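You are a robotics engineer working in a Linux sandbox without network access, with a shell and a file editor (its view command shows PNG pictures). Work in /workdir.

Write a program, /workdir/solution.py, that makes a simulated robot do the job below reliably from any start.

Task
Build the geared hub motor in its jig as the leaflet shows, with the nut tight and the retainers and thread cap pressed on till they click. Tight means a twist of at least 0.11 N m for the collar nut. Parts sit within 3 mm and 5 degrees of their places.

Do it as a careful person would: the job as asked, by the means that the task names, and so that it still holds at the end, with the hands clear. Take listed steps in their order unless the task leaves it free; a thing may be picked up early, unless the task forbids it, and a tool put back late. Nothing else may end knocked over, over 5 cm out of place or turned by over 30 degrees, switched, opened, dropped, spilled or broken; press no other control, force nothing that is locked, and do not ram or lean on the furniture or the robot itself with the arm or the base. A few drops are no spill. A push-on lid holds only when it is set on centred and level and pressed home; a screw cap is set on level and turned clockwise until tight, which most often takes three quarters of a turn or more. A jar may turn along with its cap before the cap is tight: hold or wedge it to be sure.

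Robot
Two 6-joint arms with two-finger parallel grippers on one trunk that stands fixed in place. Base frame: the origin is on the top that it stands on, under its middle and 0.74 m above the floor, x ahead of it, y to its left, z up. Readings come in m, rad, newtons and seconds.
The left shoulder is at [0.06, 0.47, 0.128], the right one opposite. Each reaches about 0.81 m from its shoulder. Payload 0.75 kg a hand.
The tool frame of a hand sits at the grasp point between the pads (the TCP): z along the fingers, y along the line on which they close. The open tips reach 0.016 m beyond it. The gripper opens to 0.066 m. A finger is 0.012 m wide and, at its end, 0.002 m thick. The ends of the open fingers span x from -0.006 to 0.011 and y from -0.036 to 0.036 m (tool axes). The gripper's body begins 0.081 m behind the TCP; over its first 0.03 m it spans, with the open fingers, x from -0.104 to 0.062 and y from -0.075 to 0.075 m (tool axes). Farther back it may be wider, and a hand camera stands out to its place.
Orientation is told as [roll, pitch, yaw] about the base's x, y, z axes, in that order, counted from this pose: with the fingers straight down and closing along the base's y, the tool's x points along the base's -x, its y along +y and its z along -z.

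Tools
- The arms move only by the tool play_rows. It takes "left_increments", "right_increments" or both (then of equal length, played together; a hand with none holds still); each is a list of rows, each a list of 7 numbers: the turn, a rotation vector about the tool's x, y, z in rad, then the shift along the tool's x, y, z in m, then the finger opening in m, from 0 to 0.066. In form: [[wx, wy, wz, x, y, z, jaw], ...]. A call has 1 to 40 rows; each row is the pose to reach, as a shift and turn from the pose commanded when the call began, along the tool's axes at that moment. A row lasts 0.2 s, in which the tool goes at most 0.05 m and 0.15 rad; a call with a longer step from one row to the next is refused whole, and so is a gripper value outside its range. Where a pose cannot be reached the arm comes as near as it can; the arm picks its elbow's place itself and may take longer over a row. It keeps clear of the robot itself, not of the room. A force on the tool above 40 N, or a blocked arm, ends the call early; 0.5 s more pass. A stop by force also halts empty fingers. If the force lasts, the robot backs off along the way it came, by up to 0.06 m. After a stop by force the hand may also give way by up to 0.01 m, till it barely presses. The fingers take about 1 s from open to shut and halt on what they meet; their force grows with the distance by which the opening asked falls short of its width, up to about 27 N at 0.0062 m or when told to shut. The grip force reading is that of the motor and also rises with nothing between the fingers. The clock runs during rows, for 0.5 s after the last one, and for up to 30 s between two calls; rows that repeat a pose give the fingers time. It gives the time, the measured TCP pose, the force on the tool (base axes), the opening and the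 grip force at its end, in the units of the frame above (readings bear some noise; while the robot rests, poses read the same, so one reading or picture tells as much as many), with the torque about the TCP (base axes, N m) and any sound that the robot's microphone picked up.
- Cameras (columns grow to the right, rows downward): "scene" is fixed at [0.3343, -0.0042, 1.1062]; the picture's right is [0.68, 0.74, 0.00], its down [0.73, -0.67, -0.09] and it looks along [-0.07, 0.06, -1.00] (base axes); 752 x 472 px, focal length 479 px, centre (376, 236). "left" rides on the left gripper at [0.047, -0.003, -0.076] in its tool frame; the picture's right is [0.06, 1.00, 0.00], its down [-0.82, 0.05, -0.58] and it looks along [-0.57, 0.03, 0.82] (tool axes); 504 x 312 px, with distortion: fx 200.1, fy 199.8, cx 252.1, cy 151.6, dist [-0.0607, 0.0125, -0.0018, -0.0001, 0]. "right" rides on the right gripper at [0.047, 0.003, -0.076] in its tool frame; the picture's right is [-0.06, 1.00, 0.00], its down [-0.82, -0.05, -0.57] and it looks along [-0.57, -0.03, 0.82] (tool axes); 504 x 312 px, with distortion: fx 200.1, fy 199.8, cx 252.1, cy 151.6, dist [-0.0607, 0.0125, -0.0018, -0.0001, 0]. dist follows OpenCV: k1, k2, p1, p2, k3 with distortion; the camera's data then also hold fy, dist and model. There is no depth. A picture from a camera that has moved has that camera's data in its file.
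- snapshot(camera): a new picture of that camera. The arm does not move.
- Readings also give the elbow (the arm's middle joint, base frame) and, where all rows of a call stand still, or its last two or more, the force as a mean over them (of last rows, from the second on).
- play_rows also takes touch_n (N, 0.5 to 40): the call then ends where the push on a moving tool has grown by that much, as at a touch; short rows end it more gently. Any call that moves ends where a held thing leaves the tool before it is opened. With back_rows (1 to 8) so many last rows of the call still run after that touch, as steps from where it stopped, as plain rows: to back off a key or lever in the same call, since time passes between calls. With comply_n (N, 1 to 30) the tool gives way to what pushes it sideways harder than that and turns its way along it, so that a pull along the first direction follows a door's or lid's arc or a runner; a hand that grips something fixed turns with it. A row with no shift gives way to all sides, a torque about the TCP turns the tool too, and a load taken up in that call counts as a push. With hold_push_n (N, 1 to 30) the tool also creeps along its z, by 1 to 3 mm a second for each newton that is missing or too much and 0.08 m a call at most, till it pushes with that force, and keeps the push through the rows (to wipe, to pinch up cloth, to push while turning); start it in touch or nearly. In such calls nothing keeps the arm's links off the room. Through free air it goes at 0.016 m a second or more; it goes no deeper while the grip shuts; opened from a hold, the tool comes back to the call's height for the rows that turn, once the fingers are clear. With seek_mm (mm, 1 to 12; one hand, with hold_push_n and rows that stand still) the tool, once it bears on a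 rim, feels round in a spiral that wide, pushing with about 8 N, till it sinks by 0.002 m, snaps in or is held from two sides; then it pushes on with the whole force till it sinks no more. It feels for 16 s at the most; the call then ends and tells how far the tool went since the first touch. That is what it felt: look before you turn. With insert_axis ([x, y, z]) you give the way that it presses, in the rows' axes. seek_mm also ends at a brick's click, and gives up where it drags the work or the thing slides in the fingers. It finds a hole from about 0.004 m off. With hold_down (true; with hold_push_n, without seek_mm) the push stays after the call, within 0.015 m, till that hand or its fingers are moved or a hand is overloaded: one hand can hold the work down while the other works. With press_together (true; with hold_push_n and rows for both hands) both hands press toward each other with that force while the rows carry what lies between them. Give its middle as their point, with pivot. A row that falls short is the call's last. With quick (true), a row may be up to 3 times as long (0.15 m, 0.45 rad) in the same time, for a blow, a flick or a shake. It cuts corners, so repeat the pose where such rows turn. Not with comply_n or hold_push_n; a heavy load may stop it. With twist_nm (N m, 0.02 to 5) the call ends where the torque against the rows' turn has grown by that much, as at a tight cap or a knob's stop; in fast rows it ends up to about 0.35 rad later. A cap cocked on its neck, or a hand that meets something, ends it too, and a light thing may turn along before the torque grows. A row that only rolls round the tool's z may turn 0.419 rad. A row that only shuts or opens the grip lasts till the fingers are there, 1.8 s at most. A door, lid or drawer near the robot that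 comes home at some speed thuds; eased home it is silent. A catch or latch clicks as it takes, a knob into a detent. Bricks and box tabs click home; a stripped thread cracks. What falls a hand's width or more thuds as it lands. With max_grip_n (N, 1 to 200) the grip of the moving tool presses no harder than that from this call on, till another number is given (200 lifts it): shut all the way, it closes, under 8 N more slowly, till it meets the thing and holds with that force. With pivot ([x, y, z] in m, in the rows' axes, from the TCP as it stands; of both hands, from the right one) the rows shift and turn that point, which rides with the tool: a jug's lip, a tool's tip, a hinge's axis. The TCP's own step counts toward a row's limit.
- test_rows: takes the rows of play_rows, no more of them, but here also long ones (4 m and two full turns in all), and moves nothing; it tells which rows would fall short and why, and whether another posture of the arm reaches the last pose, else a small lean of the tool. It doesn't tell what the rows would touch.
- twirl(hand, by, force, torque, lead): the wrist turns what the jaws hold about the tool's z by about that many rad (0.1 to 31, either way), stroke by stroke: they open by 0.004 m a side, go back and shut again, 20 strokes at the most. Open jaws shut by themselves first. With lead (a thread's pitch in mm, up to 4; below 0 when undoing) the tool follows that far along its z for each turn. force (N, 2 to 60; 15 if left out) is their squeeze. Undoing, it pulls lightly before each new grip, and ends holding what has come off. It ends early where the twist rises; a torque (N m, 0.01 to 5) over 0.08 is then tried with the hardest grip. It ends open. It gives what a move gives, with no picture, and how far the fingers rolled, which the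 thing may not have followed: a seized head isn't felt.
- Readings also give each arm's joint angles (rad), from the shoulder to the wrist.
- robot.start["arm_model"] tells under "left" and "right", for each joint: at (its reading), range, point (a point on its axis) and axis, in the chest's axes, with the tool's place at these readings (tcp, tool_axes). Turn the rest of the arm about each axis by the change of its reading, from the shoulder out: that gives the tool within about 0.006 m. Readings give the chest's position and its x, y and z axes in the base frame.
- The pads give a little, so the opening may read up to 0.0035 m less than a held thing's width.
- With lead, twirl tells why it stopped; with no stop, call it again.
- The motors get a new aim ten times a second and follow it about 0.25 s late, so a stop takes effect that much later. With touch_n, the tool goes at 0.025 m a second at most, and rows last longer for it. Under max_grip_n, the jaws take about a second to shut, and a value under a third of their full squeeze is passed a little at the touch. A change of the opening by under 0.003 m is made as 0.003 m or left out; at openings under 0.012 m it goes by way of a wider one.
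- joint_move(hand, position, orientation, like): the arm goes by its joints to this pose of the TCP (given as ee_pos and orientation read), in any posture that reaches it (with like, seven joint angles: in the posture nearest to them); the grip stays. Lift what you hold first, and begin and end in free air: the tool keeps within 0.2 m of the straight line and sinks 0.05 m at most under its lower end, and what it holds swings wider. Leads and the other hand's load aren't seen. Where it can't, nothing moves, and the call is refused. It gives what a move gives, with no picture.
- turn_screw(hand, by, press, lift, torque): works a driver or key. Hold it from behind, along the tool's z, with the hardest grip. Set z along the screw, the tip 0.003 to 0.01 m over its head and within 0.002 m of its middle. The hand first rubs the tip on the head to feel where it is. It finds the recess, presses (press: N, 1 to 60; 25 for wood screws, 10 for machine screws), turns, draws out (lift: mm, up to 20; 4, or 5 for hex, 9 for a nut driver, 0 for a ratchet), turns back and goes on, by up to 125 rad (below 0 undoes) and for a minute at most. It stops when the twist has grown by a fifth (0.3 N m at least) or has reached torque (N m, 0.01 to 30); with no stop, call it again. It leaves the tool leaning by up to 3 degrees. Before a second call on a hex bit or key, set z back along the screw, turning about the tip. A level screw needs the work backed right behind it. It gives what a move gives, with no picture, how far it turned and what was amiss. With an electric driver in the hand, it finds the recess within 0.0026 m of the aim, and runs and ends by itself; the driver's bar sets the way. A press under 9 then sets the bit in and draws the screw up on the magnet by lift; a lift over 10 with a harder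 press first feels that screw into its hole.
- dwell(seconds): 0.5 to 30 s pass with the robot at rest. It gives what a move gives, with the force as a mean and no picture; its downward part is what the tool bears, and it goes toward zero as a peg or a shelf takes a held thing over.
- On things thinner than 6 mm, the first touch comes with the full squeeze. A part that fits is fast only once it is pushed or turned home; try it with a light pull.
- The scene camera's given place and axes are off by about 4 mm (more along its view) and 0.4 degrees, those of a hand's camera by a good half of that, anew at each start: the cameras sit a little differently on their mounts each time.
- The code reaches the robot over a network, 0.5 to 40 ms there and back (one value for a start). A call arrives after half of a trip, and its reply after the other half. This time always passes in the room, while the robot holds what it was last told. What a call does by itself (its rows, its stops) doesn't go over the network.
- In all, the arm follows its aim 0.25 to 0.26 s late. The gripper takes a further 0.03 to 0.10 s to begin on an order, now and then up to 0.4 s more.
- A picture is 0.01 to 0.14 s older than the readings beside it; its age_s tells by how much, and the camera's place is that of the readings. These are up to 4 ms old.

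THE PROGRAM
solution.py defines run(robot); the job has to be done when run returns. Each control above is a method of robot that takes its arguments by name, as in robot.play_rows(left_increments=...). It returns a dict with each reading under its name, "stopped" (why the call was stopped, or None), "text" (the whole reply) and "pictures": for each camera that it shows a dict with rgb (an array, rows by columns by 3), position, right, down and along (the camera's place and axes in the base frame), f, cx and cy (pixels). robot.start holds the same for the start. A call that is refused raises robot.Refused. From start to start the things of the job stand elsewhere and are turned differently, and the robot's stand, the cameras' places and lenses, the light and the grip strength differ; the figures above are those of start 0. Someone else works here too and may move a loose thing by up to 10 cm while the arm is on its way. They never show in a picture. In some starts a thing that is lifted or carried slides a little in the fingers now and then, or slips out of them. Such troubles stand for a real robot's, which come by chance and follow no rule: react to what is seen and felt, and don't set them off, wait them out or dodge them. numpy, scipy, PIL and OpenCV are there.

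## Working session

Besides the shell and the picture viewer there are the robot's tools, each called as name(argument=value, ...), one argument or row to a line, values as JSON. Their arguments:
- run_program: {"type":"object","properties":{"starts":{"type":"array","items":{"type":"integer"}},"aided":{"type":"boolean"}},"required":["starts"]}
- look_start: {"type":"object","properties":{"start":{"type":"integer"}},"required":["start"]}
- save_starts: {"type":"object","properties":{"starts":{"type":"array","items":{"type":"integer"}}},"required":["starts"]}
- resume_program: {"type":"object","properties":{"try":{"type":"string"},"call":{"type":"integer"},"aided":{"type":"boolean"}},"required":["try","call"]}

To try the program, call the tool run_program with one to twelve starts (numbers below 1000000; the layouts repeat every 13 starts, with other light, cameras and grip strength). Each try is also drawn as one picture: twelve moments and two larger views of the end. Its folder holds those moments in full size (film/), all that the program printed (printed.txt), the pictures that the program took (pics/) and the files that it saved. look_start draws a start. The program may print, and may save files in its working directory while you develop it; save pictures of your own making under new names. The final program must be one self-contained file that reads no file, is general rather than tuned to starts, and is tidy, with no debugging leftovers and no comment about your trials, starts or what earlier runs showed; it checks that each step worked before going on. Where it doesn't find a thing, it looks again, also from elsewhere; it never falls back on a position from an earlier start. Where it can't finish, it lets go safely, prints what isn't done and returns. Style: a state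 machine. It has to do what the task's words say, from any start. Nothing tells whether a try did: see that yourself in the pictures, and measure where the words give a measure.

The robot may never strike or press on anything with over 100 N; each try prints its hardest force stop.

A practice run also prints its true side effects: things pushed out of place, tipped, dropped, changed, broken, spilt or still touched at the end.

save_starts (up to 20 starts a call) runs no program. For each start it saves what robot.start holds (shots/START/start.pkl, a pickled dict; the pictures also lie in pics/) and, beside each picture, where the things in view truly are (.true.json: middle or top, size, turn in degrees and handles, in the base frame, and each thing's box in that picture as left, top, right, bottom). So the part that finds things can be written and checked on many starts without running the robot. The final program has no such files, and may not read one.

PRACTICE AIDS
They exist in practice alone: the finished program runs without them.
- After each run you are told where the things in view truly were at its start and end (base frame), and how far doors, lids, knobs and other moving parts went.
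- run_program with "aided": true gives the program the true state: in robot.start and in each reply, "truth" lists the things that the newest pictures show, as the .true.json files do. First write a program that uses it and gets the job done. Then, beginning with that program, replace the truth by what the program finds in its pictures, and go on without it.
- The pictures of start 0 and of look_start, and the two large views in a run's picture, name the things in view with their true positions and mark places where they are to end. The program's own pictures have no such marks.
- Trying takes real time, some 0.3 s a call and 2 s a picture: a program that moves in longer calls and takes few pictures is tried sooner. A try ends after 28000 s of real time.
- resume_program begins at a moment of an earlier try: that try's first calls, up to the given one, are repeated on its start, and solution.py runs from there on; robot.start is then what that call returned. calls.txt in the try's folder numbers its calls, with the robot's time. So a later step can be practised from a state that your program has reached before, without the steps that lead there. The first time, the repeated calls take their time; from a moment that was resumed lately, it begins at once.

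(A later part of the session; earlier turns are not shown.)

```bash
cd /workdir && cat src/37_find.py src/40_space.py src/50_arm.py
```

```text
# ---------------------------------------------------------------- finding things by their colours

BENCH_COLOUR = np.array([0.61, 1.0, 0.765])
SEARCH_PITCH = 1.5 * MM
TINTS = ("bench", "pale", "dark", "black", "red", "copper", "yellow", "blue")

# For each thing: the height of its top face, and rings (radius, tint) on and around that face; in mm.
LOOKS = {
    "jig": (42, [(28, "black"), (54, "yellow"), (61, "yellow"), (11, "pale")]),
    "shell": (82, [(54, "black"), (59, "black"), (64, "black"), (80, "bench")]),
    "bell": (27, [(17, "yellow"), (26, "yellow"), (35, "yellow")]),
    "drive cover": (8, [(5, "dark"), (26, "pale"), (42, "pale"), (54, "pale"), (63, "bench")]),
    "top cover": (8, [(28, "blue"), (42, "blue"), (53, "blue"), (63, "bench")]),
    "carrier": (8, [(15, "pale"), (26, "pale"), (38, "pale"), (47, "bench")]),
    "stator": (20, [(17, "dark"), (25, "copper"), (30, "copper"), (46, "bench")]),
    "stand": (8, [(8, "pale"), (15, "pale"), (21, "pale"), (38, "bench")]),
    "gear": (12, [(2, "dark"), (12, "pale"), (15, "pale"), (23, "bench")]),
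    "bearing": (8, [(3, "dark"), (11, "red"), (21, "bench")]),
    "seal": (8, [(9, "black"), (12, "black"), (15, "black"), (24, "bench")]),
    "washer": (4, [(4, "not pale"), (9, "pale"), (13, "pale"), (19, "bench")]),
    "nut": (12, [(2, "dark"), (8, "pale"), (18, "bench")]),
    "spacer": (12, [(2, "dark"), (8, "yellow"), (16, "bench")]),
    "cap": (12, [(2, "not dark"), (2, "yellow"), (6.5, "yellow"), (15, "bench")]),
    "retainer": (8, [(1.5, "red"), (4.5, "red"), (12, "bench")]),
}


def ramp(value, low, high):
    return np.clip((value - low) / (high - low), 0, 1)


def tints_of(view, bench_colour):
    """How much each pixel has of each tint, with the bench top as the reference for light and colour cast."""
    colour = view.smooth() * (BENCH_COLOUR / bench_colour).astype(np.float32)
    light = colour.max(-1)
    r, g, b = np.moveaxis(colour / (light[..., None] + 1e-3), -1, 0)
    dark = ramp(light, 0.8, 0.55)
    return np.stack([ramp(g - r, 0.1, 0.25) * ramp(g - b, 0, 0.12),
                     ramp(np.minimum(r, b), 0.68, 0.82) * ramp(g, 0.8, 0.88) * ramp(light, 0.55, 0.8),
                     dark,
                     dark * ramp(g - r, 0.25, 0.12) * ramp(b, 0.55, 0.75),
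                     ramp(r - g, 0.1, 0.28) * ramp(g - b, 0.25, 0.15) * ramp(light, 0.5, 0.8),
                     ramp(r - g, 0.15, 0.35) * ramp(g - b, 0.05, 0.15),
                     ramp(g - b, 0.12, 0.3) * ramp(r - g, -0.18, -0.05) * ramp(r - g, 0.42, 0.32) * ramp(light, 0.4, 0.65),
                     ramp(b - r, 0.25, 0.45) * ramp(b - g, 0.05, 0.2)], -1)


class TintMap:
    """The tints that some views show at each place of a part of the bench, on any level."""

    def __init__(self, views, low=BENCH_LOW, high=BENCH_HIGH):
        self.views, self.low, self.high, self.levels = views, low, high, {}

    def level(self, z):
        if z not in self.levels:
            grid = level_grid(self.low, self.high, SEARCH_PITCH, z * MM).astype(np.float32)
            total, weights = np.zeros(grid.shape[:2] + (len(TINTS),), np.float32), np.zeros(grid.shape[:2], np.float32)
            for view in self.views:
                above = view.pose.p[2] - z * MM
                first, last = (np.clip((view.pose.p[:2] + side * 1.5 * above - self.low) / SEARCH_PITCH, 0, None).astype(int)
                               for side in (-1, 1))
                window = slice(first[0], last[0]), slice(first[1], last[1])
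                points = grid[window]
                if points.size:
                    distance = np.linalg.norm(points - view.pose.p, axis=-1)
                    weight = view.sees(points) * (above / distance) ** 6 * (0.2 / distance) ** 2
                    tints = tints_of(view, view.bench_colour)
                    total[window] += weight[..., None] * sample(tints, view.pixels(points))
                    weights[window] += weight
            self.levels[z] = total / (weights[..., None] + 1e-9), (weights > 0).astype(np.float32)
        return self.levels[z]

    def likeness(self, kind, base=0):
        """For each place, how well the rings of a thing's look match there, from 0 to 1."""
        top, rings = LOOKS[kind]
        tints, seen = self.level(top + base)
        logs = []
        for radius, name in rings:
            tint = tints[..., TINTS.index(name.split()[-1])]
            steps = np.arange(-int(radius / 1.5) - 1, int(radius / 1.5) + 2) * SEARCH_PITCH / MM
            ring = ramp(np.abs(np.hypot(steps[:, None], steps) - radius), 1.5, 0).astype(np.float32)
            share, known = (cv2.filter2D(image, -1, ring / ring.sum(), borderType=cv2.BORDER_CONSTANT)
                            for image in (seen - tint if name.startswith("not") else tint, seen))
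            logs.append(np.log(np.clip(share / np.maximum(known, 0.5), 0.01, 0.8) / 0.8 * (0.9 + 0.1 * share)))
        return np.exp(0.5 * np.min(logs, 0) + 0.5 * np.mean(logs, 0))

    def places(self, kind, count, base=0):
        """The most likely places of a thing, with their likeness."""
        likeness = cv2.GaussianBlur(self.likeness(kind, base), (0, 0), 0.8)
        found = []
        for _ in range(count):
            row, column = np.unravel_index(likeness.argmax(), likeness.shape)
            found.append((at_height(self.low + SEARCH_PITCH * np.array([row, column]), base * MM), likeness[row, column]))
            cv2.circle(likeness, (int(column), int(row)), int(LOOKS[kind][1][-1][0] / 1.5), 0, -1)
        return found


# ---------------------------------------------------------------- free space

TIP = np.array([4.5, 0, 16]) * MM
FINGER_SECTIONS = np.array([[16, 0, 9, 0, 2], [0, -6, 12.5, 1.5, 8.7], [-20, -13.4, 17, 3.6, 17],
                            [-40, -22, 25, 5, 24], [-52, -25, 27, 6, 26], [-72, -20, 18, 7, 27]])
HAND_BOXES = [(-21, 18, 77, -96, -72), (18, 38, 10, -92, -82), (38, 63, 14, -94, -70), (-38, -21, 40, -94, -84),
              (-108, -84, 25, -125, -92), (-84, -62, 25, -138, -99), (-62, -25, 25, -132, -108)]
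FIXED_POSTS = np.array([[0, 0, 0.05, 0.062], [0, 0, 0.034, 0.11], [-0.012, 0, 0.03, 0.2], [-0.05, 0, 0.045, 1.0],
                        [-0.2, -0.14, 0.12, 0.2], [-0.2, 0, 0.12, 0.2], [-0.2, 0.14, 0.12, 0.2]]
                       + [[0.06, y, *size] for y in (0.47, -0.47) for size in ((0.085, 0.19), (0.102, 0.022))]
                       + [[0.06 + 0.07 * np.cos(a), y + 0.07 * np.sin(a), 0.038, 0.022]
                          for y in (0.47, -0.47) for a in np.arange(22.5, 360, 45) * DEG])


def box_points(x0, x1, half, z0, z1):
    axes = [np.linspace(a, b, int((b - a) / 8) + 2) for a, b in ((x0, x1), (-half, half))]
    return np.stack(np.meshgrid(*axes, [z0, z1]), -1).reshape(-1, 3)


def finger_points():
    heights = np.r_[np.arange(16, -20, -4), np.arange(-20, -73, -8)]
    sections = np.array([np.interp(-heights, -FINGER_SECTIONS[:, 0], column) for column in FINGER_SECTIONS.T]).T
    return np.array([[x, y, z] for z, x0, x1, y0, y1 in sections for x in np.linspace(x0, x1, 5) for y in (y0, y1)])


FINGER_POINTS = finger_points() * MM
BODY_POINTS = np.vstack([box_points(*box) for box in HAND_BOXES]) * MM
WRIST_POINTS = np.linspace([0, 0, -0.128], [0, 0, -0.2], 4)


def balls(points, radius):
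    return np.c_[points, np.full(len(points), radius)]


def hand_balls(width):
    """The hand as balls (x, y, z, radius) in its own axes."""
    finger = FINGER_POINTS + [0, width / 2, 0]
    return np.vstack([balls(finger, 0), balls(finger * [1, -1, 1], 0), balls(BODY_POINTS, 3 * MM),
                      balls(WRIST_POINTS, 0.036)])


def load_balls(shape, pose):
    """A held part as balls."""
    points = [[*radius * heading(angle)[:2], z] for _, radius, bottom, top in shape.tubes
              for z in np.linspace(bottom, top, int((top - bottom) / 0.012) + 2)
              for angle in np.linspace(0, 2 * np.pi, int(radius / 0.0015) + 4, endpoint=False)]
    return balls(pose.apply(points), 0)


def gaps(cloud, pose, posts):
    """For each ball that rides on a pose, its gap to the bench or the nearest upright post (x, y, radius, top)."""
    x, y, z = pose.apply(cloud[:, :3]).T.astype(np.float32)
    reach = np.hypot(x - pose.p[0], y - pose.p[1]).max() + 0.04
    least = z
    for px, py, radius, top in posts.tolist():
        if top > z.min() - 0.06 and np.hypot(px - pose.p[0], py - pose.p[1]) < reach + radius:
            aside, above = np.hypot(x - px, y - py) - radius, z - top
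            least = np.minimum(least, np.where((aside > 0) & (above > 0), np.hypot(aside, above), np.maximum(aside, above)))
    return least - cloud[:, 3]


def hand_at(point, azimuth, lean):
    """The hand's pose with the middle between its fingertips at a point."""
    R = attitude(azimuth, lean)
    return Pose(point - R @ TIP, R)


# ---------------------------------------------------------------- moving an arm

OPEN = 0.066
FRICTION_BAND = np.array([2.1, 10.5, 7.5, 2.5, 3.5, 2.2]) * 1e-3
JOINT_LAG = np.array([0, -6, 0, 0, 9, 0]) * 1e-3
JOINT_SAG = np.array([0, -1.8, -5.5, -2, -4.5, 0]) * 1e-3
START_SAG = np.array([0, 0, 10, 0, 0, 0]) * MM
ROW_SHIFT, ROW_TURN = 0.035, 0.11
ARM_SPAN = 0.606
WRIST = np.array([0, 0, -0.2])
SAFE_GAP = 9 * MM
BENCH_FRONT = 0.33


class Setback(Exception):
    """A step did not work as planned."""


def strides(a, b, shift, twist):
    """How many steps of a given shift and turn lie between two poses."""
    step = b.minus(a)
    return max(np.linalg.norm(step[:3]) / shift, np.linalg.norm(step[3:]) / twist)


def way_length(a, b):
    """About how far the hand's parts move between two stances."""
    return np.linalg.norm((b - a) * [0.5, 1, 1, 0.15, 0.15, 0.15]) + 0.15 * abs((b - a)[[0, 3]].sum())


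def find_way(start, end, allowed, leans):
    """Stances from start to end with only allowed ones between them, or None. Two trees grow if no simple way is free."""

    def free(a, b):
        knots = np.linspace(a, b, int(way_length(a, b) / 0.012) + 3)[1:]
        return all(allowed(knot) for knot in knots[np.argsort(np.arange(len(knots))[::-1] % 5, kind="stable")])

    def branch(tree, index):
        return [] if index < 0 else [tree[index][0], *branch(tree, tree[index][1])]

    def grow(tree, target, limit):
        index = int(np.argmin([way_length(node, target) for node, _ in tree]))
        base = tree[index][0]
        count = int(way_length(base, target) / 0.04) + 1
        for n in range(1, min(count, limit) + 1):
            node = base + (target - base) * n / count
            if not free(tree[index][0], node):
                return index, False
            tree.append((node, index))
            index = len(tree) - 1
        return index, count <= limit

    def shortened(way):
        skip = next(n for n in range(len(way) - 1, 0, -1) if n == 1 or free(way[0], way[n]))
        return [way[0], *(shortened(way[skip:]) if skip < len(way) - 1 else way[-1:])]

    if free(start, end):
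        return [start, end]
    for lift in np.arange(0, 0.09, 0.02):
        top = max(start[2], end[2]) + lift
        way = [start, *(np.r_[stance[:2], top, stance[3:]] for stance in (start, end) if stance[2] < top), end]
        if all(map(free, way, way[1:])):
            return shortened(way)
    chance = np.random.default_rng(0)
    low, high = np.minimum(start, end), np.maximum(start, end)
    trees = [(start, -1)], [(end, -1)]
    for attempt in range(600):
        spread = min(0.3 + attempt / 100, 2)
        target = chance.uniform(np.r_[low[:5] - spread * np.array([0.3, 0.15, 0, 0.5, 0]), min(low[5], *leans)],
                                np.r_[high[:5] + spread * np.array([0.3, 0.05, 0.12, 0.5, 0]), max(high[5], *leans)])
        side = attempt % 2
        tips = {side: grow(trees[side], target, 4)[0]}
        tips[1 - side], met = grow(trees[1 - side], trees[side][tips[side]][0], 99)
        if met:
            return shortened(shortened(branch(trees[1], tips[1])[::-1] + branch(trees[0], tips[0])[1:])[::-1])
    return None


class Slack:
    """How far each joint rests from its aim: a sag, a lag and a band of friction to either side (a Kalman filter)."""

    def __init__(self, model):
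        self.model = model
        self.state = np.c_[JOINT_LAG, FRICTION_BAND]
        self.doubt = np.tile(np.diag([4e-3, 1e-3]) ** 2, (6, 1, 1))

    def lead(self, q, side=0):
        return JOINT_SAG * self.model.weight_torques(q) + self.state[:, 0] + side * self.state[:, 1]

    def learn(self, q, lead, side, travel):
        self.doubt[:, 0, 0] += 1e-3 ** 2 + (0.005 * travel) ** 2
        self.doubt[:, 1, 1] += (0.0005 * travel) ** 2
        surprise = lead - self.lead(q, side)
        for joint in np.flatnonzero(side):
            mix = np.array([1, side[joint]])
            gain = self.doubt[joint] @ mix / (mix @ self.doubt[joint] @ mix + 2e-3 ** 2)
            self.state[joint] += gain * surprise[joint]
            self.doubt[joint] -= np.outer(gain, mix @ self.doubt[joint])
        self.state[:, 1] = np.clip(self.state[:, 1], 0.5 * FRICTION_BAND, 2 * FRICTION_BAND)


class Arm:
    """One arm with its gripper and camera. Goals are true poses of the hand."""

    def __init__(self, robot, hand):
        self.robot, self.hand = robot, hand
        self.model = ArmModel(robot.start, hand)
        self.shoulder = self.model.points[1]
        self.note(robot.start)
        self.model.mount = self.read.inverse() @ View(robot.start["pictures"][hand]).read
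        self.model.fingers = self.model.mount.inverse()
        hanging = self.read.moved(START_SAG + np.r_[0, 0, 0, 0.017 * np.cross(heading(self.bearing(self.read.p)), UP)])
        self.aim = self.model.solve(hanging, self.q)[0]
        self.slack = Slack(self.model)
        self.jaw = OPEN
        self.load = np.zeros((0, 4))

    def note(self, reply):
        self.reply = {key: value for key, value in reply.items() if key != "pictures"}
        angles = reply[self.hand + "_orientation"]
        self.read = Pose(reply[self.hand + "_ee_pos"], Rotation.from_euler("xyz", angles).as_matrix() @ FINGERS_DOWN)
        self.q = self.model.solve(self.read, np.array(reply[self.hand + "_joint angles"])[JOINTS])[0]
        self.width = reply[self.hand + "_gripper_width"]

    @property
    def pose(self):
        return self.model.true_hand(self.q)

    def bearing(self, point):
        return np.arctan2(point[1] - self.shoulder[1], point[0] - self.shoulder[0])

    def joints_for(self, goal, near=None):
        return self.model.solve(goal, self.q if near is None else near, self.model.true_hand)[0]

    def spans(self, goal, slack=1.0):
        return 0.16 < np.linalg.norm(goal.apply(WRIST) - self.shoulder) < ARM_SPAN - slack * 0.011

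    def posture(self, goal, posts, slack=1.0):
        """Rough joint angles for a pose, if they keep some slack to the arm's limits and its links off the posts."""
        if not self.spans(goal, slack):
            return None
        q, elbow, wrist = self.model.rough_joints(goal)
        low, high = self.model.limits.T
        if (q < low + slack * 0.08).any() or (q > high - slack * 0.08).any() or q[4] < 0.2 + slack * 0.2 or abs(q[3]) > 2:
            return None
        links = np.vstack([np.linspace(elbow, wrist, 9), np.linspace(self.shoulder, elbow, 9)[4:]])
        return q if gaps(balls(links - elbow, 0.036), Pose(elbow), posts).min() > slack * 4 * MM else None

    def play(self, aims, **options):
        """Send joint aims as rows."""
        rows = [self.aim]
        for aim in aims:
            count = int(strides(self.model.forward(rows[-1]), self.model.forward(aim), 0.046, 0.14)) + 1
            rows += list(np.linspace(rows[-1], aim, count + 1)[1:])
        for first in range(1, len(rows), 40):
            origin, chunk = self.model.forward(self.aim).inverse(), rows[first:first + 40]
            steps = [origin @ self.model.forward(aim) for aim in chunk]
            increments = [[*turn_of(step.R).tolist(), *step.p.tolist(), float(self.jaw)] for step in steps]
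            self.note(self.robot.play_rows(**{self.hand + "_increments": increments}, **options))
            self.aim = chunk[-1]
            if self.reply["stopped"]:
                self.aim = self.q
                raise Setback(f"the {self.hand} arm was stopped: {self.reply['stopped']}")

    def follow(self, path, learn=True):
        """Run through joint angles, aiming beyond each joint's friction in the way that it goes."""
        start, last, side, aims = self.q, self.q, np.zeros(6), []
        for q in path:
            moving = np.abs(q - last) > 5e-4
            side, last = np.where(moving, np.sign(q - last), side), np.where(moving, q, last)
            aims.append(q + self.slack.lead(q, side))
        self.play(aims)
        if learn:
            self.slack.learn(self.q, self.aim - self.q, side, np.abs(self.q - start).max())

    def line(self, goal, stride=0.015, learn=True):
        """Go to a pose on a straight line, by a stride a row."""
        start, path = self.pose, [self.q]
        step = goal.minus(start)
        count = int(strides(start, goal, stride, ROW_TURN)) + 1
        for n in range(1, count + 1):
            path.append(self.joints_for(start.moved(step * n / count), path[-1]))
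        self.follow(path[1:], learn)

    def settle(self, goal, point=TIP, across=0.5 * MM, height=1 * MM, tries=6):
        """Bring a point of the hand to its place in the goal; the wrist takes up small misses."""
        for _ in range(tries):
            pose = self.pose
            miss = np.r_[goal.apply(point) - pose.apply(point), goal.minus(pose)[3:]]
            coarse = abs(miss[2]) > height or np.linalg.norm(miss[3:5]) > 0.9 * DEG
            if not coarse and np.linalg.norm(miss[:2]) < across:
                break
            weight = 1 / np.array([0.1 * MM, 0.1 * MM, 0.5 * MM, 0.4 * DEG, 0.4 * DEG, 1 * DEG])
            free = np.array([1, coarse, coarse, 1, 1, 1])
            J = weight[:, None] * self.model.jacobian(self.q, self.read.apply(point)) * free
            self.follow([self.q + np.linalg.solve(J.T @ J + 1e3 * np.eye(6), J.T @ (weight * miss))])

    def stance(self, pose):
        """A pose as the fingertips' bearing, distance and height, and the hand's twist, roll and lean."""
        tip = pose.apply(TIP)
        azimuth, roll, pitch = Rotation.from_matrix(pose.R @ FINGERS_DOWN).as_euler("ZXY")
        bearing = self.bearing(tip)
        return np.array([bearing, np.linalg.norm((tip - self.shoulder)[:2]), tip[2], wrap(azimuth - bearing), roll, -pitch])

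    def pose_at(self, stance):
        bearing, distance, z, twist, roll, lean = stance
        R = turn(UP * (bearing + twist)) @ turn([roll, 0, 0]) @ attitude(0, lean)
        return Pose(at_height(self.shoulder + distance * heading(bearing), z) - R @ TIP, R)

    def gate(self, pose, cloud, posts):
        """The nearby pose by which a tight spot is best entered or left."""
        best, first = pose, gaps(cloud, pose, posts).min()
        if first < 1.5 * SAFE_GAP:
            ways = [UP] + [unit(heading(azimuth_of(pose) + a) + rise * UP) for a in np.arange(12) * 30 * DEG for rise in (0, 1)]
            rated = []
            for way in ways:
                rooms = np.array([gaps(cloud, pose.moved(way * far), posts).min() for far in np.linspace(0.008, 0.048, 6)])
                if rooms.min() > min(first - 1 * MM, SAFE_GAP) and rooms[-1] > first:
                    rated.append((np.minimum(rooms, 2 * SAFE_GAP) @ [1, 1, 1, 1, 1, 5], pose.moved(way * 0.048)))
            rated.sort(key=lambda entry: -entry[0])
            best = next((gate for _, gate in rated if self.posture(gate, posts, 0.5) is not None), pose)
        return best

    def travel(self, goal, posts, pace=1.0):
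        """Go to a pose by a way that keeps clear of the posts and keeps a held part upright."""
        cloud = np.vstack([hand_balls(max(self.width, self.jaw)), self.load])

        def allowed(stance):
            pose = self.pose_at(stance)
            return (self.posture(pose, posts, 0.1) is not None and pose.p[0] < farthest
                    and gaps(cloud, pose, posts).min() > least)

        if strides(self.pose, goal, 0.008, 0.03) < 1:
            return self.line(goal)
        leaving, entrance = self.gate(self.pose, cloud, posts), self.gate(goal, cloud, posts)
        least = min(SAFE_GAP, *(gaps(cloud, pose, posts).min() - 1 * MM for pose in (leaving, entrance)))
        farthest = max(BENCH_FRONT, leaving.p[0], entrance.p[0]) + 0.01 if len(self.load) else np.inf
        start, end = self.stance(leaving), self.stance(entrance)
        way = find_way(start, end, allowed, start[5:] if len(self.load) else (-10 * DEG, 30 * DEG))
        if way is None:
            raise Setback(f"no free way for the {self.hand} arm")
        path = [self.q]
        for a, b in zip([self.stance(self.pose), *way], way):
            count = int(way_length(a, b) / ROW_SHIFT / pace) + 4 if way_length(a, b) > 1 * MM else 1
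            for share in (1 - np.cos(np.linspace(0, np.pi, count)[1:])) / 2:
                path.append(self.joints_for(self.pose_at(a + share * (b - a)), path[-1]))
        self.follow(path[1:] + path[-1:])
        if entrance is not goal:
            self.line(goal, 0.01)

    def grip(self, jaw, **options):
        self.jaw = jaw
        self.play([self.aim] * 2, **options)

    def snapshot(self):
        view = View(self.robot.snapshot(camera=self.hand)["pictures"][self.hand])
        view.hand, view.width = self.hand, self.width
        view.q = self.model.solve(view.read @ self.model.mount.inverse(), self.q)[0]
        view.pose = self.model.true_camera(view.q)
        cover_fingers(view, view.pose @ self.model.fingers, self.width)
        return view
```

```bash
cd /workdir && cat exp/common.py exp/hand.py devlib.py dev.py build.py
```

```text
SURVEY=[(.30,-.40,.17,10,-25),(.33,-.27,.14,-50,-10),(.30,-.13,.17,30,-25),(.27,-.02,.15,90,0),(.20,-.08,.15,140,-5),(.24,-.17,.12,160,10),(.25,-.27,.14,175,-10),(.22,-.40,.15,170,0),(.24,-.33,.12,80,-20),(.28,-.2,.2,50,15)]
def mirror(hand,x,y,z,az,lean):
    s=1 if hand=='right' else -1
    return Pose([x,y*s,z],attitude(az*DEG*s,lean*DEG))
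def goto(arm,goal):
    arm.travel(goal,FIXED_POSTS); return arm.joints_for(goal)
def survey(robot):
    arms={h:Arm(robot,h) for h in HANDS}; V=[]
    for h in HANDS: goto(arms[h],mirror(h,.36,-.42,.24,0,0))
    for h in HANDS:
        for s in SURVEY:
            q=goto(arms[h],mirror(h,*s)); V.append(arms[h].snapshot()); log(h,s,q,(arms[h].q-q)*1000,arms[h].slack.state.T.ravel()*1000)
        goto(arms[h],mirror(h,.36,-.42,.24,0,0))
    B=BenchMap({h:arms[h].model for h in HANDS}); log(B.calibrate(V))
    for h in HANDS:
        m=arms[h].model; m.fingers,s=find_fingers([v for v in V if v.hand==h],m.mount,.066); log(h,s,m.fingers.inverse().p*1000,m.errors/np.r_[[DEG]*9,[MM]*3,[DEG]*2,[MM]*5,[DEG]*3])
    return arms,B

from collections import namedtuple
Grip = namedtuple("Grip", "width height offset spare lean")
GRIPS = {
    "drive cover": Grip(41, 11.5, 0, 20, 0),
    "bearing": Grip(32, 4.5, 0, 14, 0),
    "axle": Grip(12, 160, 0, 30, 0),
    "carrier": Grip(16, 24, 0, 14, 40),
    "gear": Grip(35, 3, 0, 12, 10),
    "retainer": Grip(14, 3, 0, 14, 10),
    "bell": Grip(6, 36, 42, 16, 0),
    "stator": Grip(26, 25, 0, 14, 0),
    "shell": Grip(14.5, 64.8, 50.4, 32, 0),
    "top cover": Grip(42, 7.5, 0, 20, 0),
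    "seal": Grip(36, 2.5, 0, 14, 0),
    "spacer": Grip(20, 4, 0, 14, 0),
    "washer": Grip(30, -1, 0, 14, 0),
    "nut": Grip(19, 4, 0, 14, 0),
    "cap": Grip(18, 5, 0, 14, 0),
}


class Part:
    def __init__(self, kind, pose):
        self.kind, self.pose = kind, pose
        self.fitted = False

    @property
    def shape(self):
        return SHAPES[self.kind]

    def posts(self):
        posts = [[*self.pose.apply([0, 0, top])[:2], radius, self.pose.p[2] + top] for _, radius, _, top in self.shape.tubes]
        if self.kind == "carrier":
            posts += [[*self.pose.apply(np.r_[pin, 0] * MM)[:2], 4 * MM, self.pose.p[2] + PIN_TOP * MM] for pin in PINS]
        return np.array(posts)


def grasp_pose(kind, pose, azimuth, lean, side=1):
    grip = GRIPS[kind]
    point = pose.apply(UP * grip.height * MM) + UP * TIP[0] * abs(np.sin(lean))
    point = point + side * grip.offset * MM * heading(azimuth + np.pi / 2)
    R = turn(heading(azimuth) * -side * 25 * DEG * (kind == 'shell')) @ attitude(azimuth, lean)
    return Pose(point - R @ (TIP - [NUTX * (kind == 'nut'), 0, 0]), R)
NUTX=.003


def yaw_of(pose):
    return np.arctan2(pose.R[1, 0], pose.R[0, 0])


EXTRA = np.array([[.063, y, .04, .009] for y in (-.135, -.19, -.24)] + [[.063, -.236, .02, .034], [.063, -.151, .006, .03], [.198, .425, .034, .008]]
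                 + [[.167 + a, .0395 + b, .022, .013] for a in (-.057, .057) for b in (-.057, .057)])
class Cell:
    def __init__(self, robot, arms, bench):
        self.robot, self.arms, self.bench, self.parts = robot, arms, bench, []
        self.shots = []

    def posts(self, but=None):
        return np.vstack([FIXED_POSTS, EXTRA] + [part.posts() for part in self.parts if part is not but])

    def look(self, arm, tag=''):
        view = arm.snapshot()
        before = view.pose
        found = self.bench.locate(view)
        log('  look', tag, 'n%d' % found[0], 'jump', view.pose.minus(before) * 1000, 'left', view.pose.minus(arm.model.true_camera(view.q))[:3] * 1000)
        view.tag = tag
        return view

    def show(self, view, part, pose, extra=()):
        self.shots.append((view, part.kind, pose))
        im = overlay(view, part.shape, pose, 300, 1.5, extra)
        cv2.putText(im, view.tag, (3, 14), 0, .45, (0, 255, 255))
        TILES.append(im)

    def rate(self, poses, posts, width, hands=HANDS):
        """How well each arm can take its hand through the poses."""
        arms = [self.arms[hand] for hand in hands if all(self.arms[hand].spans(pose) for pose in poses)]
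        cloud, room, rated = hand_balls(width), 2.5, {}
        margin = 1.2 * MM + 0.045 * np.linalg.norm(cloud[:, [0, 2]] - TIP[[0, 2]], axis=1)
        for pose in poses[::-1] if arms else ():
            room = min(room, (gaps(cloud, pose, posts) / margin).min())
            if room < 0.7:
                return rated
        for arm in arms:
            first = arm.posture(poses[0], posts)
            if first is not None and arm.posture(poses[-1], posts) is not None:
                rated[arm.hand] = room - 0.1 * abs(first[5]) - 0.25 * abs(first[3]) - 0.6 * max(0.9 - first[4], 0)
        return rated

    def plan(self, part, seats, entry, hands, leans, lift=0.04, period=15, facets=15):
        grip, best = GRIPS[part.kind], None
        t0 = time.time()
        seats = seats if isinstance(seats, list) else [seats]
        posts, width = self.posts(part), min(OPEN, (grip.width + grip.spare) * MM)
        own = np.vstack([posts, part.posts()[2:]]) if part.kind == 'carrier' else posts
        for lean in np.array(leans) * DEG:
            for side in (1, -1) if grip.offset else (1,):
                def survey(pose, heights, posts, angles, hands, width=width):
                    return [(merit, hand, angle) for angle in angles for hand, merit in self.rate(
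                        [raised(grasp_pose(part.kind, pose, yaw_of(pose) + angle * DEG, lean, side), h) for h in heights], posts, width, hands).items()]
                takes = survey(part.pose, [lift, 0], own, range(0, 360, facets), hands)
                for seat in seats if takes else ():
                    puts = survey(seat, np.linspace(entry + 0.012 - seat.p[2], 0, 3), posts, range(0, 360, 15), {t[1] for t in takes})
                    for take in takes:
                        for put in puts:
                            if take[1] == put[1] and (take[2] - put[2]) % period == 0:
                                merit = min(take[0], put[0]) + 0.3 * (take[0] + put[0]) - 0.012 * abs(lean / DEG - grip.lean)
                                if best is None or merit > best[0]:
                                    best = merit, self.arms[take[1]], lean, side, yaw_of(part.pose) + take[2] * DEG, yaw_of(seat) + put[2] * DEG, take[0], put[0], seat
        log('plan', part.kind, best and '%s lean %.0f side %d take %.0f put %.0f merits %.2f %.2f' % (best[1].hand, best[2] / DEG, best[3], best[4] / DEG, best[5] / DEG, best[6], best[7]), '%.1f s' % (time.time() - t0))
        self.seat = best[-1]
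        return best[1:6]

    def miss(self, arm, goal, tag, point=TIP):
        log('  at', tag, 'miss', (arm.pose.apply(point) - goal.apply(point)) * 1000, 'deg', arm.pose.minus(goal)[3:] / DEG, 'call', self.robot.n, 'F', np.array(arm.reply[arm.hand + '_ft_force']))

    def pick(self, part, arm, azimuth, lean, side, lift=0.04, loose=None):
        grip = GRIPS[part.kind]
        loose = freedom([3 * MM, 3 * MM, 0], [0, 0, 2 * DEG * (part.kind in ('carrier', 'nut'))]) if loose is None else loose
        arm.jaw = min(OPEN, (grip.width + grip.spare) * MM)
        goal = grasp_pose(part.kind, part.pose, azimuth, lean, side)
        arm.travel(raised(goal, lift).moved(-lift * at_height(goal.R[:, 2], 0)), self.posts())
        view = self.look(arm, 'over ' + part.kind)
        period = {'shell': 20, 'nut': 60}.get(part.kind)
        if period: loose = freedom([3 * MM, 3 * MM, 0], [0, 0, 3 * DEG])
        fit = max((Fit([view], part.shape.outline, Pose(part.pose.p, turn(UP * a * DEG) @ part.pose.R), loose, (6, 3, 2, 1.5, 1.5)) for a in (np.arange(0, period, period / 10) if period else [0])), key=lambda f: f.support)
        if part.kind == 'nut': azimuth = azimuth + wrap(yaw_of(fit.pose) - azimuth, 60 * DEG)
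        log('  fit', fit.pose.minus(part.pose) * 1000, 'support %.2f' % fit.support, fit.count); self.show(view, part, fit.pose)
        part.pose = fit.pose
        goal = grasp_pose(part.kind, part.pose, azimuth, lean, side)
        above = raised(goal, (part.shape.height - grip.height * MM) + 5 * MM)
        arm.line(above); self.miss(arm, above, 'above')
        arm.settle(above, across=1 * MM, height=2 * MM); self.miss(arm, above, 'above')
        arm.line(goal, 0.006); self.miss(arm, goal, 'grasp')
        arm.settle(goal, across=0.7 * MM); self.miss(arm, goal, 'grasp')
        arm.grip(0.0, **GRIPOPT); self.miss(arm, goal, 'shut')
        log('  width %.1f force %.1f' % (arm.width * 1000, arm.reply[arm.hand + '_grasp_force']))
        view = self.look(arm, 'shut')
        fit = Fit([view], part.shape.outline, part.pose, loose)
        log('  fit', fit.pose.minus(part.pose) * 1000, 'support %.2f' % fit.support, fit.count); self.show(view, part, fit.pose)
        part.pose = fit.pose
        arm.hold = (view.pose @ arm.model.fingers).inverse() @ part.pose
        log('  hold', arm.hold.p * 1000)
        if not grip.offset: arm.hold.p[1] = 0
        arm.load = load_balls(part.shape, arm.hold)
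        arm.line(raised(arm.pose, lift), 0.008)
        self.in_hand(arm, part, 'lifted')

    def in_hand(self, arm, part, tag):
        view = self.look(arm, tag)
        hand = view.pose @ arm.model.fingers
        guess = hand @ arm.hold
        pivot = hand.apply(TIP - [0, 0, 0.004]); fits = []
        for rx, ry in [(0, 0)] + [(0, a) for a in (-16, -8, 8, 16) if part.kind != 'seal'] + [(a, 0) for a in (-9, -6, -3, 3, 6, 9) if GRIPS[part.kind].offset]:
            R = turn(hand.R @ [rx, ry, 0] * DEG); start = Pose(pivot + R @ (guess.p - pivot), R @ guess.R)
            fits.append(Fit([view], part.shape.outline, start, freedom([0.5 * MM, 0.2 * MM, 0.5 * MM], [1 * DEG, 3 * DEG, 1 * DEG], hand.R, start.p - pivot), (5, 3, 2, 1.5, 1.5)))
        fit = max(fits, key=lambda f: f.support + 0.05 * (f is fits[0]))
        step = fit.pose.minus(guess)
        log('  in hand', step[:3] @ hand.R * 1000, step[3:] @ hand.R / DEG, 'support %.2f' % fit.support, fit.count, 'width %.1f' % (arm.width * 1000)); self.show(view, part, fit.pose)
        arm.hold = hand.inverse() @ fit.pose
        return view

    def seat_goal(self, arm, seat, azimuth):
        """The hand's pose that has the held part on its seat."""
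        goal = Pose(seat.p) @ arm.hold.inverse()
        return Pose(seat.p, turn(UP * (azimuth - azimuth_of(goal)))) @ arm.hold.inverse()

    def put(self, part, arm, seat, entry, azimuth, over=2 * MM, pace=0.7, base=None):
        rise = entry - seat.p[2]
        hover = raised(self.seat_goal(arm, seat, azimuth), rise + 0.012)
        arm.travel(hover, self.posts(part), pace); self.miss(arm, hover, 'hover', arm.hold.p)
        view = self.in_hand(arm, part, 'hover')
        if base is not None:
            fit = Fit([view], base.shape.outline, base.pose, freedom([3 * MM, 3 * MM, 0]), (8, 4, 2, 1.5, 1.5)); view = copy.copy(view); view.tag = 'base'
            log('  base', fit.pose.minus(base.pose) * 1000, 'support %.2f' % fit.support, fit.count); self.show(view, base, fit.pose)
            seat = seat.moved(fit.pose.p - base.pose.p); base.pose = fit.pose
        goal = self.seat_goal(arm, seat, azimuth)
        near = raised(goal, rise + 4 * MM)
        arm.line(near, 0.005); self.miss(arm, near, 'near', arm.hold.p)
        arm.settle(near, arm.hold.p, across=0.7 * MM, height=2 * MM); self.miss(arm, near, 'near', arm.hold.p)
        for h in np.arange(rise - 6 * MM, 0, -0.02).tolist() + [-over]:
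            arm.line(raised(goal, h), 0.004, learn=False); self.miss(arm, raised(goal, h), 'down %.0f' % (h * 1000), arm.hold.p)
            if h > 0 and (arm.pose @ arm.hold).p[2] - seat.p[2] - h > 9 * MM:
                self.in_hand(arm, part, 'blocked'); raise Setback('blocked')
        log('  part z', (arm.pose @ arm.hold).p * 1000, arm.reply.get('sound'), arm.reply['text'][-200:] if 'click' in arm.reply['text'] else '')
        part.pose = arm.pose @ arm.hold
        return goal

    def release(self, part, arm, up):
        grip = GRIPS[part.kind]
        arm.grip(min(OPEN, (grip.width + grip.spare) * MM)); arm.load = np.zeros((0, 4))
        at = arm.pose
        arm.line(raised(at, min(up, .03)), 0.01, learn=False)
        view = self.look(arm, 'put')
        if up > .03: arm.line(raised(at, up), 0.015, learn=False)
        fit = Fit([view], part.shape.outline, part.pose, freedom([2 * MM] * 3, [2 * DEG] * 3))
        log('  lies at', fit.pose.p * 1000, 'tilt', fit.pose.R[:2, 2] / DEG, 'support %.2f' % fit.support, fit.count); self.show(view, part, fit.pose)
        part.pose = Pose(fit.pose.p, turn(UP * np.arctan2(fit.pose.R[1, 0], fit.pose.R[0, 0])))

    def find(self, kind, n=0):
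        return [p for p in self.parts if p.kind == kind and not p.fitted][n]


TILES = []; GRIPOPT = {}
def finish():
    if TILES:
        t = TILES + [TILES[0] * 0] * (-len(TILES) % 5)
        cv2.imwrite('tiles.png', np.vstack([np.hstack(t[i:i + 5]) for i in range(0, len(t), 5)]))
START0 = [('jig', .1672, .0395, 0), ('drive cover', .308, -.1194, 0), ('bearing', .155, -.1115, 0), ('bearing', .176, .17, 0), ('axle', .0632, -.2358, .008),
          ('bell', .0632, -.1512, .008), ('carrier', .2935, -.2782, 0), ('gear', .156, -.186, 0), ('gear', .1968, -.2541, 0), ('gear', .099, -.345, 0),
          ('retainer', .270, .124, 0), ('retainer', .229, .179, 0), ('retainer', .347, .021, 0), ('stator', .298, .19, 0), ('shell', .011, .153, 0),
          ('top cover', .307, .307, 0), ('seal', .204, .344, 0), ('spacer', .206, .233, 0), ('washer', .198, .425, .014), ('nut', .133, .364, 0), ('cap', .228, .48, 0)]
def checkpoint(cell, name):
    print('checkpoint', name, 'call', cell.robot.n); log('checkpoint', name, 'call', cell.robot.n)
    shots, cell.shots = cell.shots, []
    dump('ck_%s.pkl' % name, (cell, cell.robot.n)); cell.shots = shots
def restore(robot, path):
    robot = Spy(robot); cell, robot.n = undump(path, robot)
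    for a in cell.arms.values():
        assert np.abs(np.array(robot.start[a.hand + '_ee_pos']) - a.read.p).max() < .004 and abs(robot.start[a.hand + '_gripper_width'] - a.width) < .003, 'replay diverged'
        if not hasattr(a.slack, 'model'): a.slack = Slack(a.model)
    return cell
def guarded(body):
    def run(robot):
        box = []
        try: body(robot, box)
        except Exception:
            import traceback; print(traceback.format_exc()[-900:]); log(traceback.format_exc())
        finish(); pickle.dump(MOVES, open('moves.pkl', 'wb'))
        if box: dump('shots.pkl', box[0].shots); print('calls', box[0].robot.n)
    return run
STIFF = np.array([150, 250, 190, 55, 100, 20])
def press(C, arm, top, azimuth, lean, width, forces=(5, 10, 15, 20, 25, 30), depth=0.0):
    goal = hand_at(top + UP * TIP[0] * abs(np.sin(lean)), azimuth, lean)
    arm.jaw = width
    arm.travel(raised(goal, .02), C.posts()); C.look(arm, 'press')
    arm.line(raised(goal, .004), .006); arm.settle(raised(goal, .004), across=.6 * MM, height=2 * MM); C.miss(arm, goal, 'ready')
    q0 = arm.joints_for(raised(goal, -depth)); J = arm.model.jacobian(q0, arm.model.forward(q0).apply(TIP))
    arm.line(goal, .004, learn=False); C.miss(arm, goal, 'touch'); lead = arm.aim - arm.joints_for(goal)
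    for f in forces:
        aim = q0 + lead + J[:3].T @ (-f * UP) / STIFF
        arm.play(list(np.linspace(arm.aim, aim, 3)[1:]) + [aim] * 2); r = arm.reply
        C.miss(arm, goal, 'press %d' % f); W = np.r_[r[arm.hand + '_ft_force'], r[arm.hand + '_wrist_torque']]
        log('     lead', (arm.aim - arm.q - lead) * 1000, 'tau', -arm.model.jacobian(arm.q).T @ W, [l for l in r['text'].split('\n') if 'ound' in l or 'click' in l])
    arm.play(list(np.linspace(arm.aim, q0 + lead, 4)[1:]))
    C.miss(arm, goal, 'eased')
    arm.line(raised(goal, .03), .008, learn=False)
def relook(C, arm, part):
    view = C.look(arm, 'after')
    fit = Fit([view], part.shape.outline, part.pose, freedom([2 * MM, 2 * MM, 4 * MM], [2 * DEG] * 3), (8, 4, 2, 1.5, 1.5))
    log('  lies at', fit.pose.p * 1000, 'tilt', fit.pose.R[:2, 2] / DEG, 'support %.2f' % fit.support, fit.count); C.show(view, part, fit.pose)
    part.pose = Pose(fit.pose.p, part.pose.R)
def view_pose(point, azimuth, lean, distance, off=18 * DEG):
    R = attitude(azimuth, lean)
    return Pose(point - R @ (distance * np.array([-np.sin(off), 0, np.cos(off)]) + CAMERA_ON_HAND), R)
def observe(C, arm, point, azimuth, lean, distance, tag, off=18 * DEG, extra=None):
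    arm.jaw = OPEN
    posts = C.posts() if extra is None else np.vstack([C.posts(), extra])
    arm.travel(view_pose(point, azimuth, lean, distance, off), posts)
    return C.look(arm, tag)
def park(C, arm):
    arm.travel(mirror(arm.hand, .36, -.42, .24, 0, 0), C.posts())
def full(view, shape=None, pose=None):
    im = cv2.resize(view.rgb[..., ::-1], None, fx=2, fy=2, interpolation=cv2.INTER_CUBIC)
    if shape:
        for p in view.pixels(pose.apply(shape.outline(view, pose).points)): cv2.circle(im, tuple(np.int32((p * 2 + .5) * 16)), 12, (255, 0, 255), -1, cv2.LINE_AA, 4)
    FULL.append(im[::-1, ::-1])
    f = FULL + [im * 0] * (len(FULL) % 2)
    cv2.imwrite('full.png', np.vstack([np.hstack(f[i:i + 2]) for i in range(0, len(f), 2)]))
FULL = []
MOVES = []
_follow = Arm.follow
def follow(self, path, learn=True):
    q0, aim0, st = self.q.copy(), self.aim.copy(), self.slack.state.copy()
    _follow(self, path, learn)
    MOVES.append(dict(hand=self.hand, q0=q0, aim0=aim0, path=np.array(path), aim=self.aim.copy(), q=self.q.copy(), state=st, learn=learn, load=len(self.load), n=self.robot.n))
Arm.follow = follow
def push(C, arm, goal, forces, point=TIP):
    q0 = arm.joints_for(goal); J = arm.model.jacobian(q0, arm.model.forward(q0).apply(point)); lead = arm.slack.lead(q0, np.sign(J[2] * -1) * [0, 1, 1, 0, 0, 0])
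    for f in forces:
        aim = q0 + lead + J[:3].T @ (-f * UP) / STIFF
        arm.play(list(np.linspace(arm.aim, aim, 3)[1:]) + [aim] * 2); C.miss(arm, goal, 'push %d' % f, point)
        if 'click' in arm.reply['text']: break
    arm.play(list(np.linspace(arm.aim, q0 + arm.slack.lead(q0), 4)[1:])); C.miss(arm, goal, 'eased', point)
_note = Arm.note
def note(self, reply):
    _note(self, reply)
    odd = [l for l in reply['text'].split('\n') if not l.startswith(('time_s', 'left', 'right', 'chest'))]
    if odd and hasattr(self, 'aim'): log('  SAYS', odd, [k for k in reply if not k.startswith(('time_s', 'left', 'right', 'chest'))])
Arm.note = note
def bear(C, arm, goal, forces, point=TIP, until='snap'):
    """press down with growing force, holding the other five freedoms"""
    q0 = arm.joints_for(goal); J = arm.model.jacobian(q0, arm.model.forward(q0).apply(point)); lead = arm.slack.lead(q0, np.sign(J[2] * -1) * [0, 1, 1, 0, 0, 0])
    fix = np.zeros(6); heard = None; aim0 = arm.aim
    for f in forces:
        miss = np.r_[goal.apply(point) - arm.pose.apply(point), goal.minus(arm.pose)[3:]]
        fix += 0.6 * np.linalg.solve(J, miss * [1, 1, 0, 1, 1, 1])
        aim = q0 + lead + fix + np.linalg.solve(J, [0, 0, min(-miss[2], 0), 0, 0, 0]) + J[:3].T @ (-f * UP) / STIFF
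        arm.play([(arm.aim + aim) / 2, aim, aim]); C.miss(arm, goal, 'bear %d' % f, point); r = arm.reply
        W = np.r_[r[arm.hand + '_ft_force'], r[arm.hand + '_wrist_torque']]
        log('     lead', (arm.aim - arm.q - arm.slack.lead(arm.q)) * 1000, 'tau', -arm.model.jacobian(arm.q).T @ W)
        heard = r.get('heard')
        if heard and until in heard: break
    ease = arm.q + arm.slack.lead(arm.q)
    arm.play([(arm.aim + ease) / 2, ease]); C.miss(arm, goal, 'eased', point)
    return heard
def tap(C, arm, top, azimuth, lean, width, forces):
    point = TIP + [TIP[0] * np.clip(lean / (8 * DEG), -1, 1), 0, 0]
    goal = Pose(top - attitude(azimuth, lean) @ point, attitude(azimuth, lean))
    arm.grip(width)
    arm.line(raised(goal, .004), .006); arm.settle(raised(goal, .004), across=.8 * MM, height=2 * MM); C.miss(arm, goal, 'ready')
    arm.line(goal, .004, learn=False); C.miss(arm, goal, 'touch')
    heard = bear(C, arm, goal, forces, point)
    arm.line(raised(goal, .03), .008, learn=False)
    return heard

def see_axle(C, arm):
    ax=[p for p in C.parts if p.kind=='axle'][0]; top=ax.pose.apply([0,0,.186]); b=arm.bearing(top)
    V=[observe(C,arm,top-UP*.01,b+a*DEG,15*DEG,.135,'axle',10*DEG) for a in (-40,40)]
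    sh=Shape([(0,6,0,186)],[circle(4.4,186,ANY)],[(5.9,160,183,ANY),(5.9,135,158,ANY)])
    fit=Fit(V,sh.outline,ax.pose,freedom([.3*MM,.3*MM,0],[1*DEG,1*DEG,0]),(8,4,2,1.5,1.5)); log('axle',top*1000,fit.pose.apply([0,0,.186])*1000,fit.support); ax.pose=fit.pose
    for v in V: TILES.append(overlay(v,sh,ax.pose,300,1.2,centre=ax.pose.apply([0,0,.165]),r=.03))
    return ax.pose.apply([0,0,.186])
def stack(C, kind, z, leans, hand, lift=.05, up=None, entry=.198, n=0):
    arm=C.arms[hand]; park(C,C.arms['left' if hand=='right' else 'right'])
    top=see_axle(C,arm); p=C.find(kind,n); seat=Pose(at_height(top,z))
    arm,lean,side,a1,a2=C.plan(p,seat,entry,[hand],leans,lift=lift)
    C.pick(p,arm,a1,lean,side,lift=lift); full(C.shots[-2][0],p.shape,C.shots[-2][2]); full(C.shots[-1][0],p.shape,C.shots[-1][2])
    C.last=(lean,side,a1,a2)
    C.put(p,arm,seat,entry,a2,over=4*MM); C.release(p,arm,up or max(.03,.21-z-GRIPS[kind].height*MM)); p.fitted=True; full(C.shots[-1][0],p.shape,C.shots[-1][2])
    checkpoint(C,kind.replace(' ','_'))
    return p
AXLE_TOP=Shape([(0,6,0,186)],[circle(4.4,186,ANY)],[(5.9,160,183,ANY),(5.9,135,158,ANY)])
def axle_from_hover(C, arm, part, tag='hover'):
    view=C.in_hand(arm,part,tag); ax=[p for p in C.parts if p.kind=='axle'][0]; held=view.pose@arm.model.fingers@arm.hold
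    def outline(v,pose):
        o=AXLE_TOP.outline(v,pose); return o.only(~part.shape.hides(held.local(pose.apply(o.points)),held.local(v.pose.p)))
    fit=Fit([view],outline,ax.pose,freedom([.3*MM,.3*MM,0],[1*DEG,1*DEG,0]),(6,4,2,1.5,1.5)); top=fit.pose.apply([0,0,.186])
    log('  axle top',top*1000,'moved',(top-ax.pose.apply([0,0,.186]))*1000,'support %.2f'%fit.support,fit.count); ax.pose=fit.pose
    TILES[-1]=overlay(view,AXLE_TOP,ax.pose,300,1.2,[(part.shape,held)],centre=(top+held.p)/2,r=.04); cv2.putText(TILES[-1],tag,(3,14),0,.45,(0,255,255))
    return top
def shove(C, arm, goal, point, floor, most, home=12):
    """push a point of the hand straight down from goal to the floor height"""
    force, fix, stride, heard = 0.0, np.zeros(6), 0, None
    for _ in range(30):
        z = arm.pose.apply(point)[2]
        here = raised(goal, z - goal.apply(point)[2]); to = raised(here, -np.clip(z - floor, 0, stride))
        q = arm.joints_for(to); J = arm.model.jacobian(q, arm.model.forward(q).apply(point))
        miss = np.r_[here.apply(point) - arm.pose.apply(point), here.minus(arm.pose)[3:]]
        fix += 0.5 * np.linalg.solve(J, miss)
        force += 0 if stride else 4
        aim = q + arm.slack.lead(q, np.sign(np.linalg.solve(J, [0, 0, -1, 0, 0, 0])) * [0, 1, 1, 0, 0, 0]) + fix - J[2] * force / STIFF
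        arm.play([*np.linspace(arm.aim, aim, 4 if stride else 3)[1:], aim])
        now = arm.pose.apply(point); heard = arm.reply.get('heard')
        log('   shove f %.0f z %.1f' % (force, now[2] * 1000), 'xy', (now - goal.apply(point))[:2] * 1000, 'deg', arm.pose.minus(goal)[3:] / DEG, 'F', np.array(arm.reply[arm.hand + '_ft_force']), heard)
        force = max(0, force - 700 * max(z - now[2] - stride, 0))
        stride = 5 * MM if z - now[2] > 1.2 * MM and now[2] > floor + 1.5 * MM else 0
        if heard or (not stride and max(force - 6, arm.reply[arm.hand + '_ft_force'][2]) >= (home if now[2] < floor + 1 * MM else most)): break
    ease = arm.q + arm.slack.lead(arm.q)
    arm.play([(arm.aim + ease) / 2, ease]); C.miss(arm, goal, 'eased', point)
    return now[2], heard
def thread(C, kind, seat_z, width, leans=(0,), depth=8*MM, hand='left', free=False, pick=True, most=28):
    arm=C.arms[hand]; p=C.find(kind); ax=[q for q in C.parts if q.kind=='axle'][0]; top=see_axle(C,arm) if pick else ax.pose.apply([0,0,.186])
    if pick:
        arm,lean,side,a1,C.a2=C.plan(p,Pose(at_height(top,.190)),.198,[hand],leans,lift=.04)
        C.pick(p,arm,a1,lean,side,lift=.04); full(C.shots[-3][0],p.shape,C.shots[-3][2])
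        arm.travel(C.seat_goal(arm,Pose(top+UP*.02),C.a2),C.posts(p),.7)
    a2=C.a2; C.in_hand(arm,p,'hover'); goal=C.seat_goal(arm,Pose(top),a2); A=turn(UP*a2)
    def rep(tag):
        h=arm.pose@arm.hold; log('   ',tag,(h.p-top)@A*1000,'tilt',h.R[:,2]@A[:,:2]/DEG,'F',np.array(arm.reply[hand+'_ft_force'])@A,'w %.1f'%(arm.width*1000))
    arm.line(raised(goal,.012),.012); rep('12'); arm.line(raised(goal,.003),.003); rep('3')
    arm.settle(raised(goal,.003),arm.hold.p,across=.5*MM,height=2*MM); rep('settled')
    for h in [-2*MM,-6*MM,-10*MM]+list(np.arange(-.016,seat_z-top[2]-.008,-.008)):
        arm.line(raised(goal,h),.002,learn=False); rep('%.0f'%(h*1000))
        if (arm.pose@arm.hold).p[2]-top[2]-h>3.5*MM: break
    p.pose=arm.pose@arm.hold; C.in_hand(arm,p,'in')
    ease=arm.q+arm.slack.lead(arm.q); arm.play([ease]); C.release(p,arm,.015)
    z=p.pose.p[2]+p.shape.height; g=hand_at(at_height(top,z+4*MM),a2,0)
    arm.line(raised(g,.004),.006); arm.grip(width); arm.settle(g,across=.7*MM,height=2*MM); C.miss(arm,g,'ready')
    arm.line(raised(g,-4*MM),.003,learn=False)
    z,heard=shove(C,arm,g,TIP,seat_z+p.shape.height,most)
    arm.grip(width+.01); arm.line(hand_at(at_height(top,.21),a2,0),.012); p.pose=Pose(at_height(top,z-p.shape.height)); relook(C,arm,p); p.fitted=True; full(C.shots[-1][0],p.shape,C.shots[-1][2])
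    checkpoint(C,kind)


# ---- development only
import pickle, time, sys, os
np.set_printoptions(precision=2, suppress=True, linewidth=200)
_LOG = open('log.txt', 'w')
def log(*a): print(*a, file=_LOG, flush=True)
class Spy:
    def __init__(s, robot): s.r = robot; s.start = robot.start; s.n = 0; s.Refused = robot.Refused; s.rec = []
    def __getattr__(s, name):
        def f(**k):
            o = getattr(s.r, name)(**k); s.n += 1
            s.rec.append((name, k, {a: b for a, b in o.items() if a != 'pictures'}))
            return o
        return f
class _P(pickle.Pickler):
    def persistent_id(s, o): return 'robot' if isinstance(o, Spy) else None
    def reducer_override(s, o):
        if isinstance(o, View): o.blurred = None
        if isinstance(o, type) and globals().get(o.__name__) is o and o.__module__ == Pose.__module__: return (eval, (o.__name__,))
        return NotImplemented
def dump(path, obj):
    with open(path, 'wb') as f: _P(f).dump(obj)
def undump(path, spy=None):
    class U(pickle.Unpickler):
        def persistent_load(s, i): return spy
        def find_class(s, m, n):
            if n == 'eval': return lambda k: globals()[k]
            return super().find_class(m, n)
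    return U(open(path, 'rb')).load()
def overlay(v, shape, pose, size=330, pad=1.2, extra=(), centre=None, r=None):
    c = pose.apply([0, 0, shape.height / 2]) if centre is None else centre; u = v.pixels(c)
    r = (r or np.hypot(shape.radius, shape.height / 2)) * 200 / v.pose.local(c)[2] * pad
    g = np.stack(np.meshgrid(np.linspace(r, -r, size), np.linspace(r, -r, size)), -1) + u
    im = sample(v.rgb, g, cv2.INTER_CUBIC)[..., ::-1].copy()
    for (sh, P), col in zip([(shape, pose)] + list(extra), [(255, 0, 255), (255, 255, 0), (0, 128, 255)]):
        o = sh.outline(v, P)
        if len(o.points):
            for p in v.pixels(P.apply(o.points)): cv2.circle(im, tuple(np.int32(np.clip((r - (p - u)) / 2 / r * (size - 1), -999, 999) * 16)), 16, col, -1, cv2.LINE_AA, 4)
    return im
import glob,pickle,json,sys,time
for f in sorted(glob.glob('/workdir/src/[1-8]*.py')): exec(compile(open(f).read(),f,'exec'))
from tools import sheet,save,load,truth
np.set_printoptions(precision=2,suppress=True,linewidth=170)
def readpose(o,h): return Pose(o[h+'_ee_pos'],Rotation.from_euler('xyz',o[h+'_orientation']).as_matrix()@FINGERS_DOWN)
def calviews(run):
    st,out=pickle.load(open(run+'/cal.pkl','rb')); M={h:ArmModel(st,h) for h in HANDS}; V=[]
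    for h in HANDS:
        ms=[readpose(o,h).inverse()@View(p).read for hh,o,p in out if hh==h]
        M[h].mount=ms[0].moved(np.mean([m.minus(ms[0]) for m in ms],0))
    for h,o,p in out:
        v=View(p); v.hand=h; v.ee=readpose(o,h); v.qj=np.array(o[h+'_joint angles'])[JOINTS]
        v.q=M[h].solve(v.read@M[h].mount.inverse(),v.qj)[0]; V.append(v)
    return st,M,V
exec(open('/workdir/devlib.py').read().replace("open('log.txt', 'w')","sys.stdout"))
for f in ('exp/common.py','exp/hand.py'): exec(compile(open('/workdir/'+f).read(),f,'exec'))
import sys,glob
parts=sorted(glob.glob('/workdir/src/[1-8]*.py'))
parts+=['/workdir/devlib.py','/workdir/exp/common.py','/workdir/exp/hand.py',sys.argv[1]] if len(sys.argv)>1 else sorted(glob.glob('/workdir/src/9*.py'))
src=''.join(open(p).read() for p in parts); compile(src,'solution.py','exec')
open('/workdir/solution.py','w').write(src); print(len(src.splitlines()),'lines')
```

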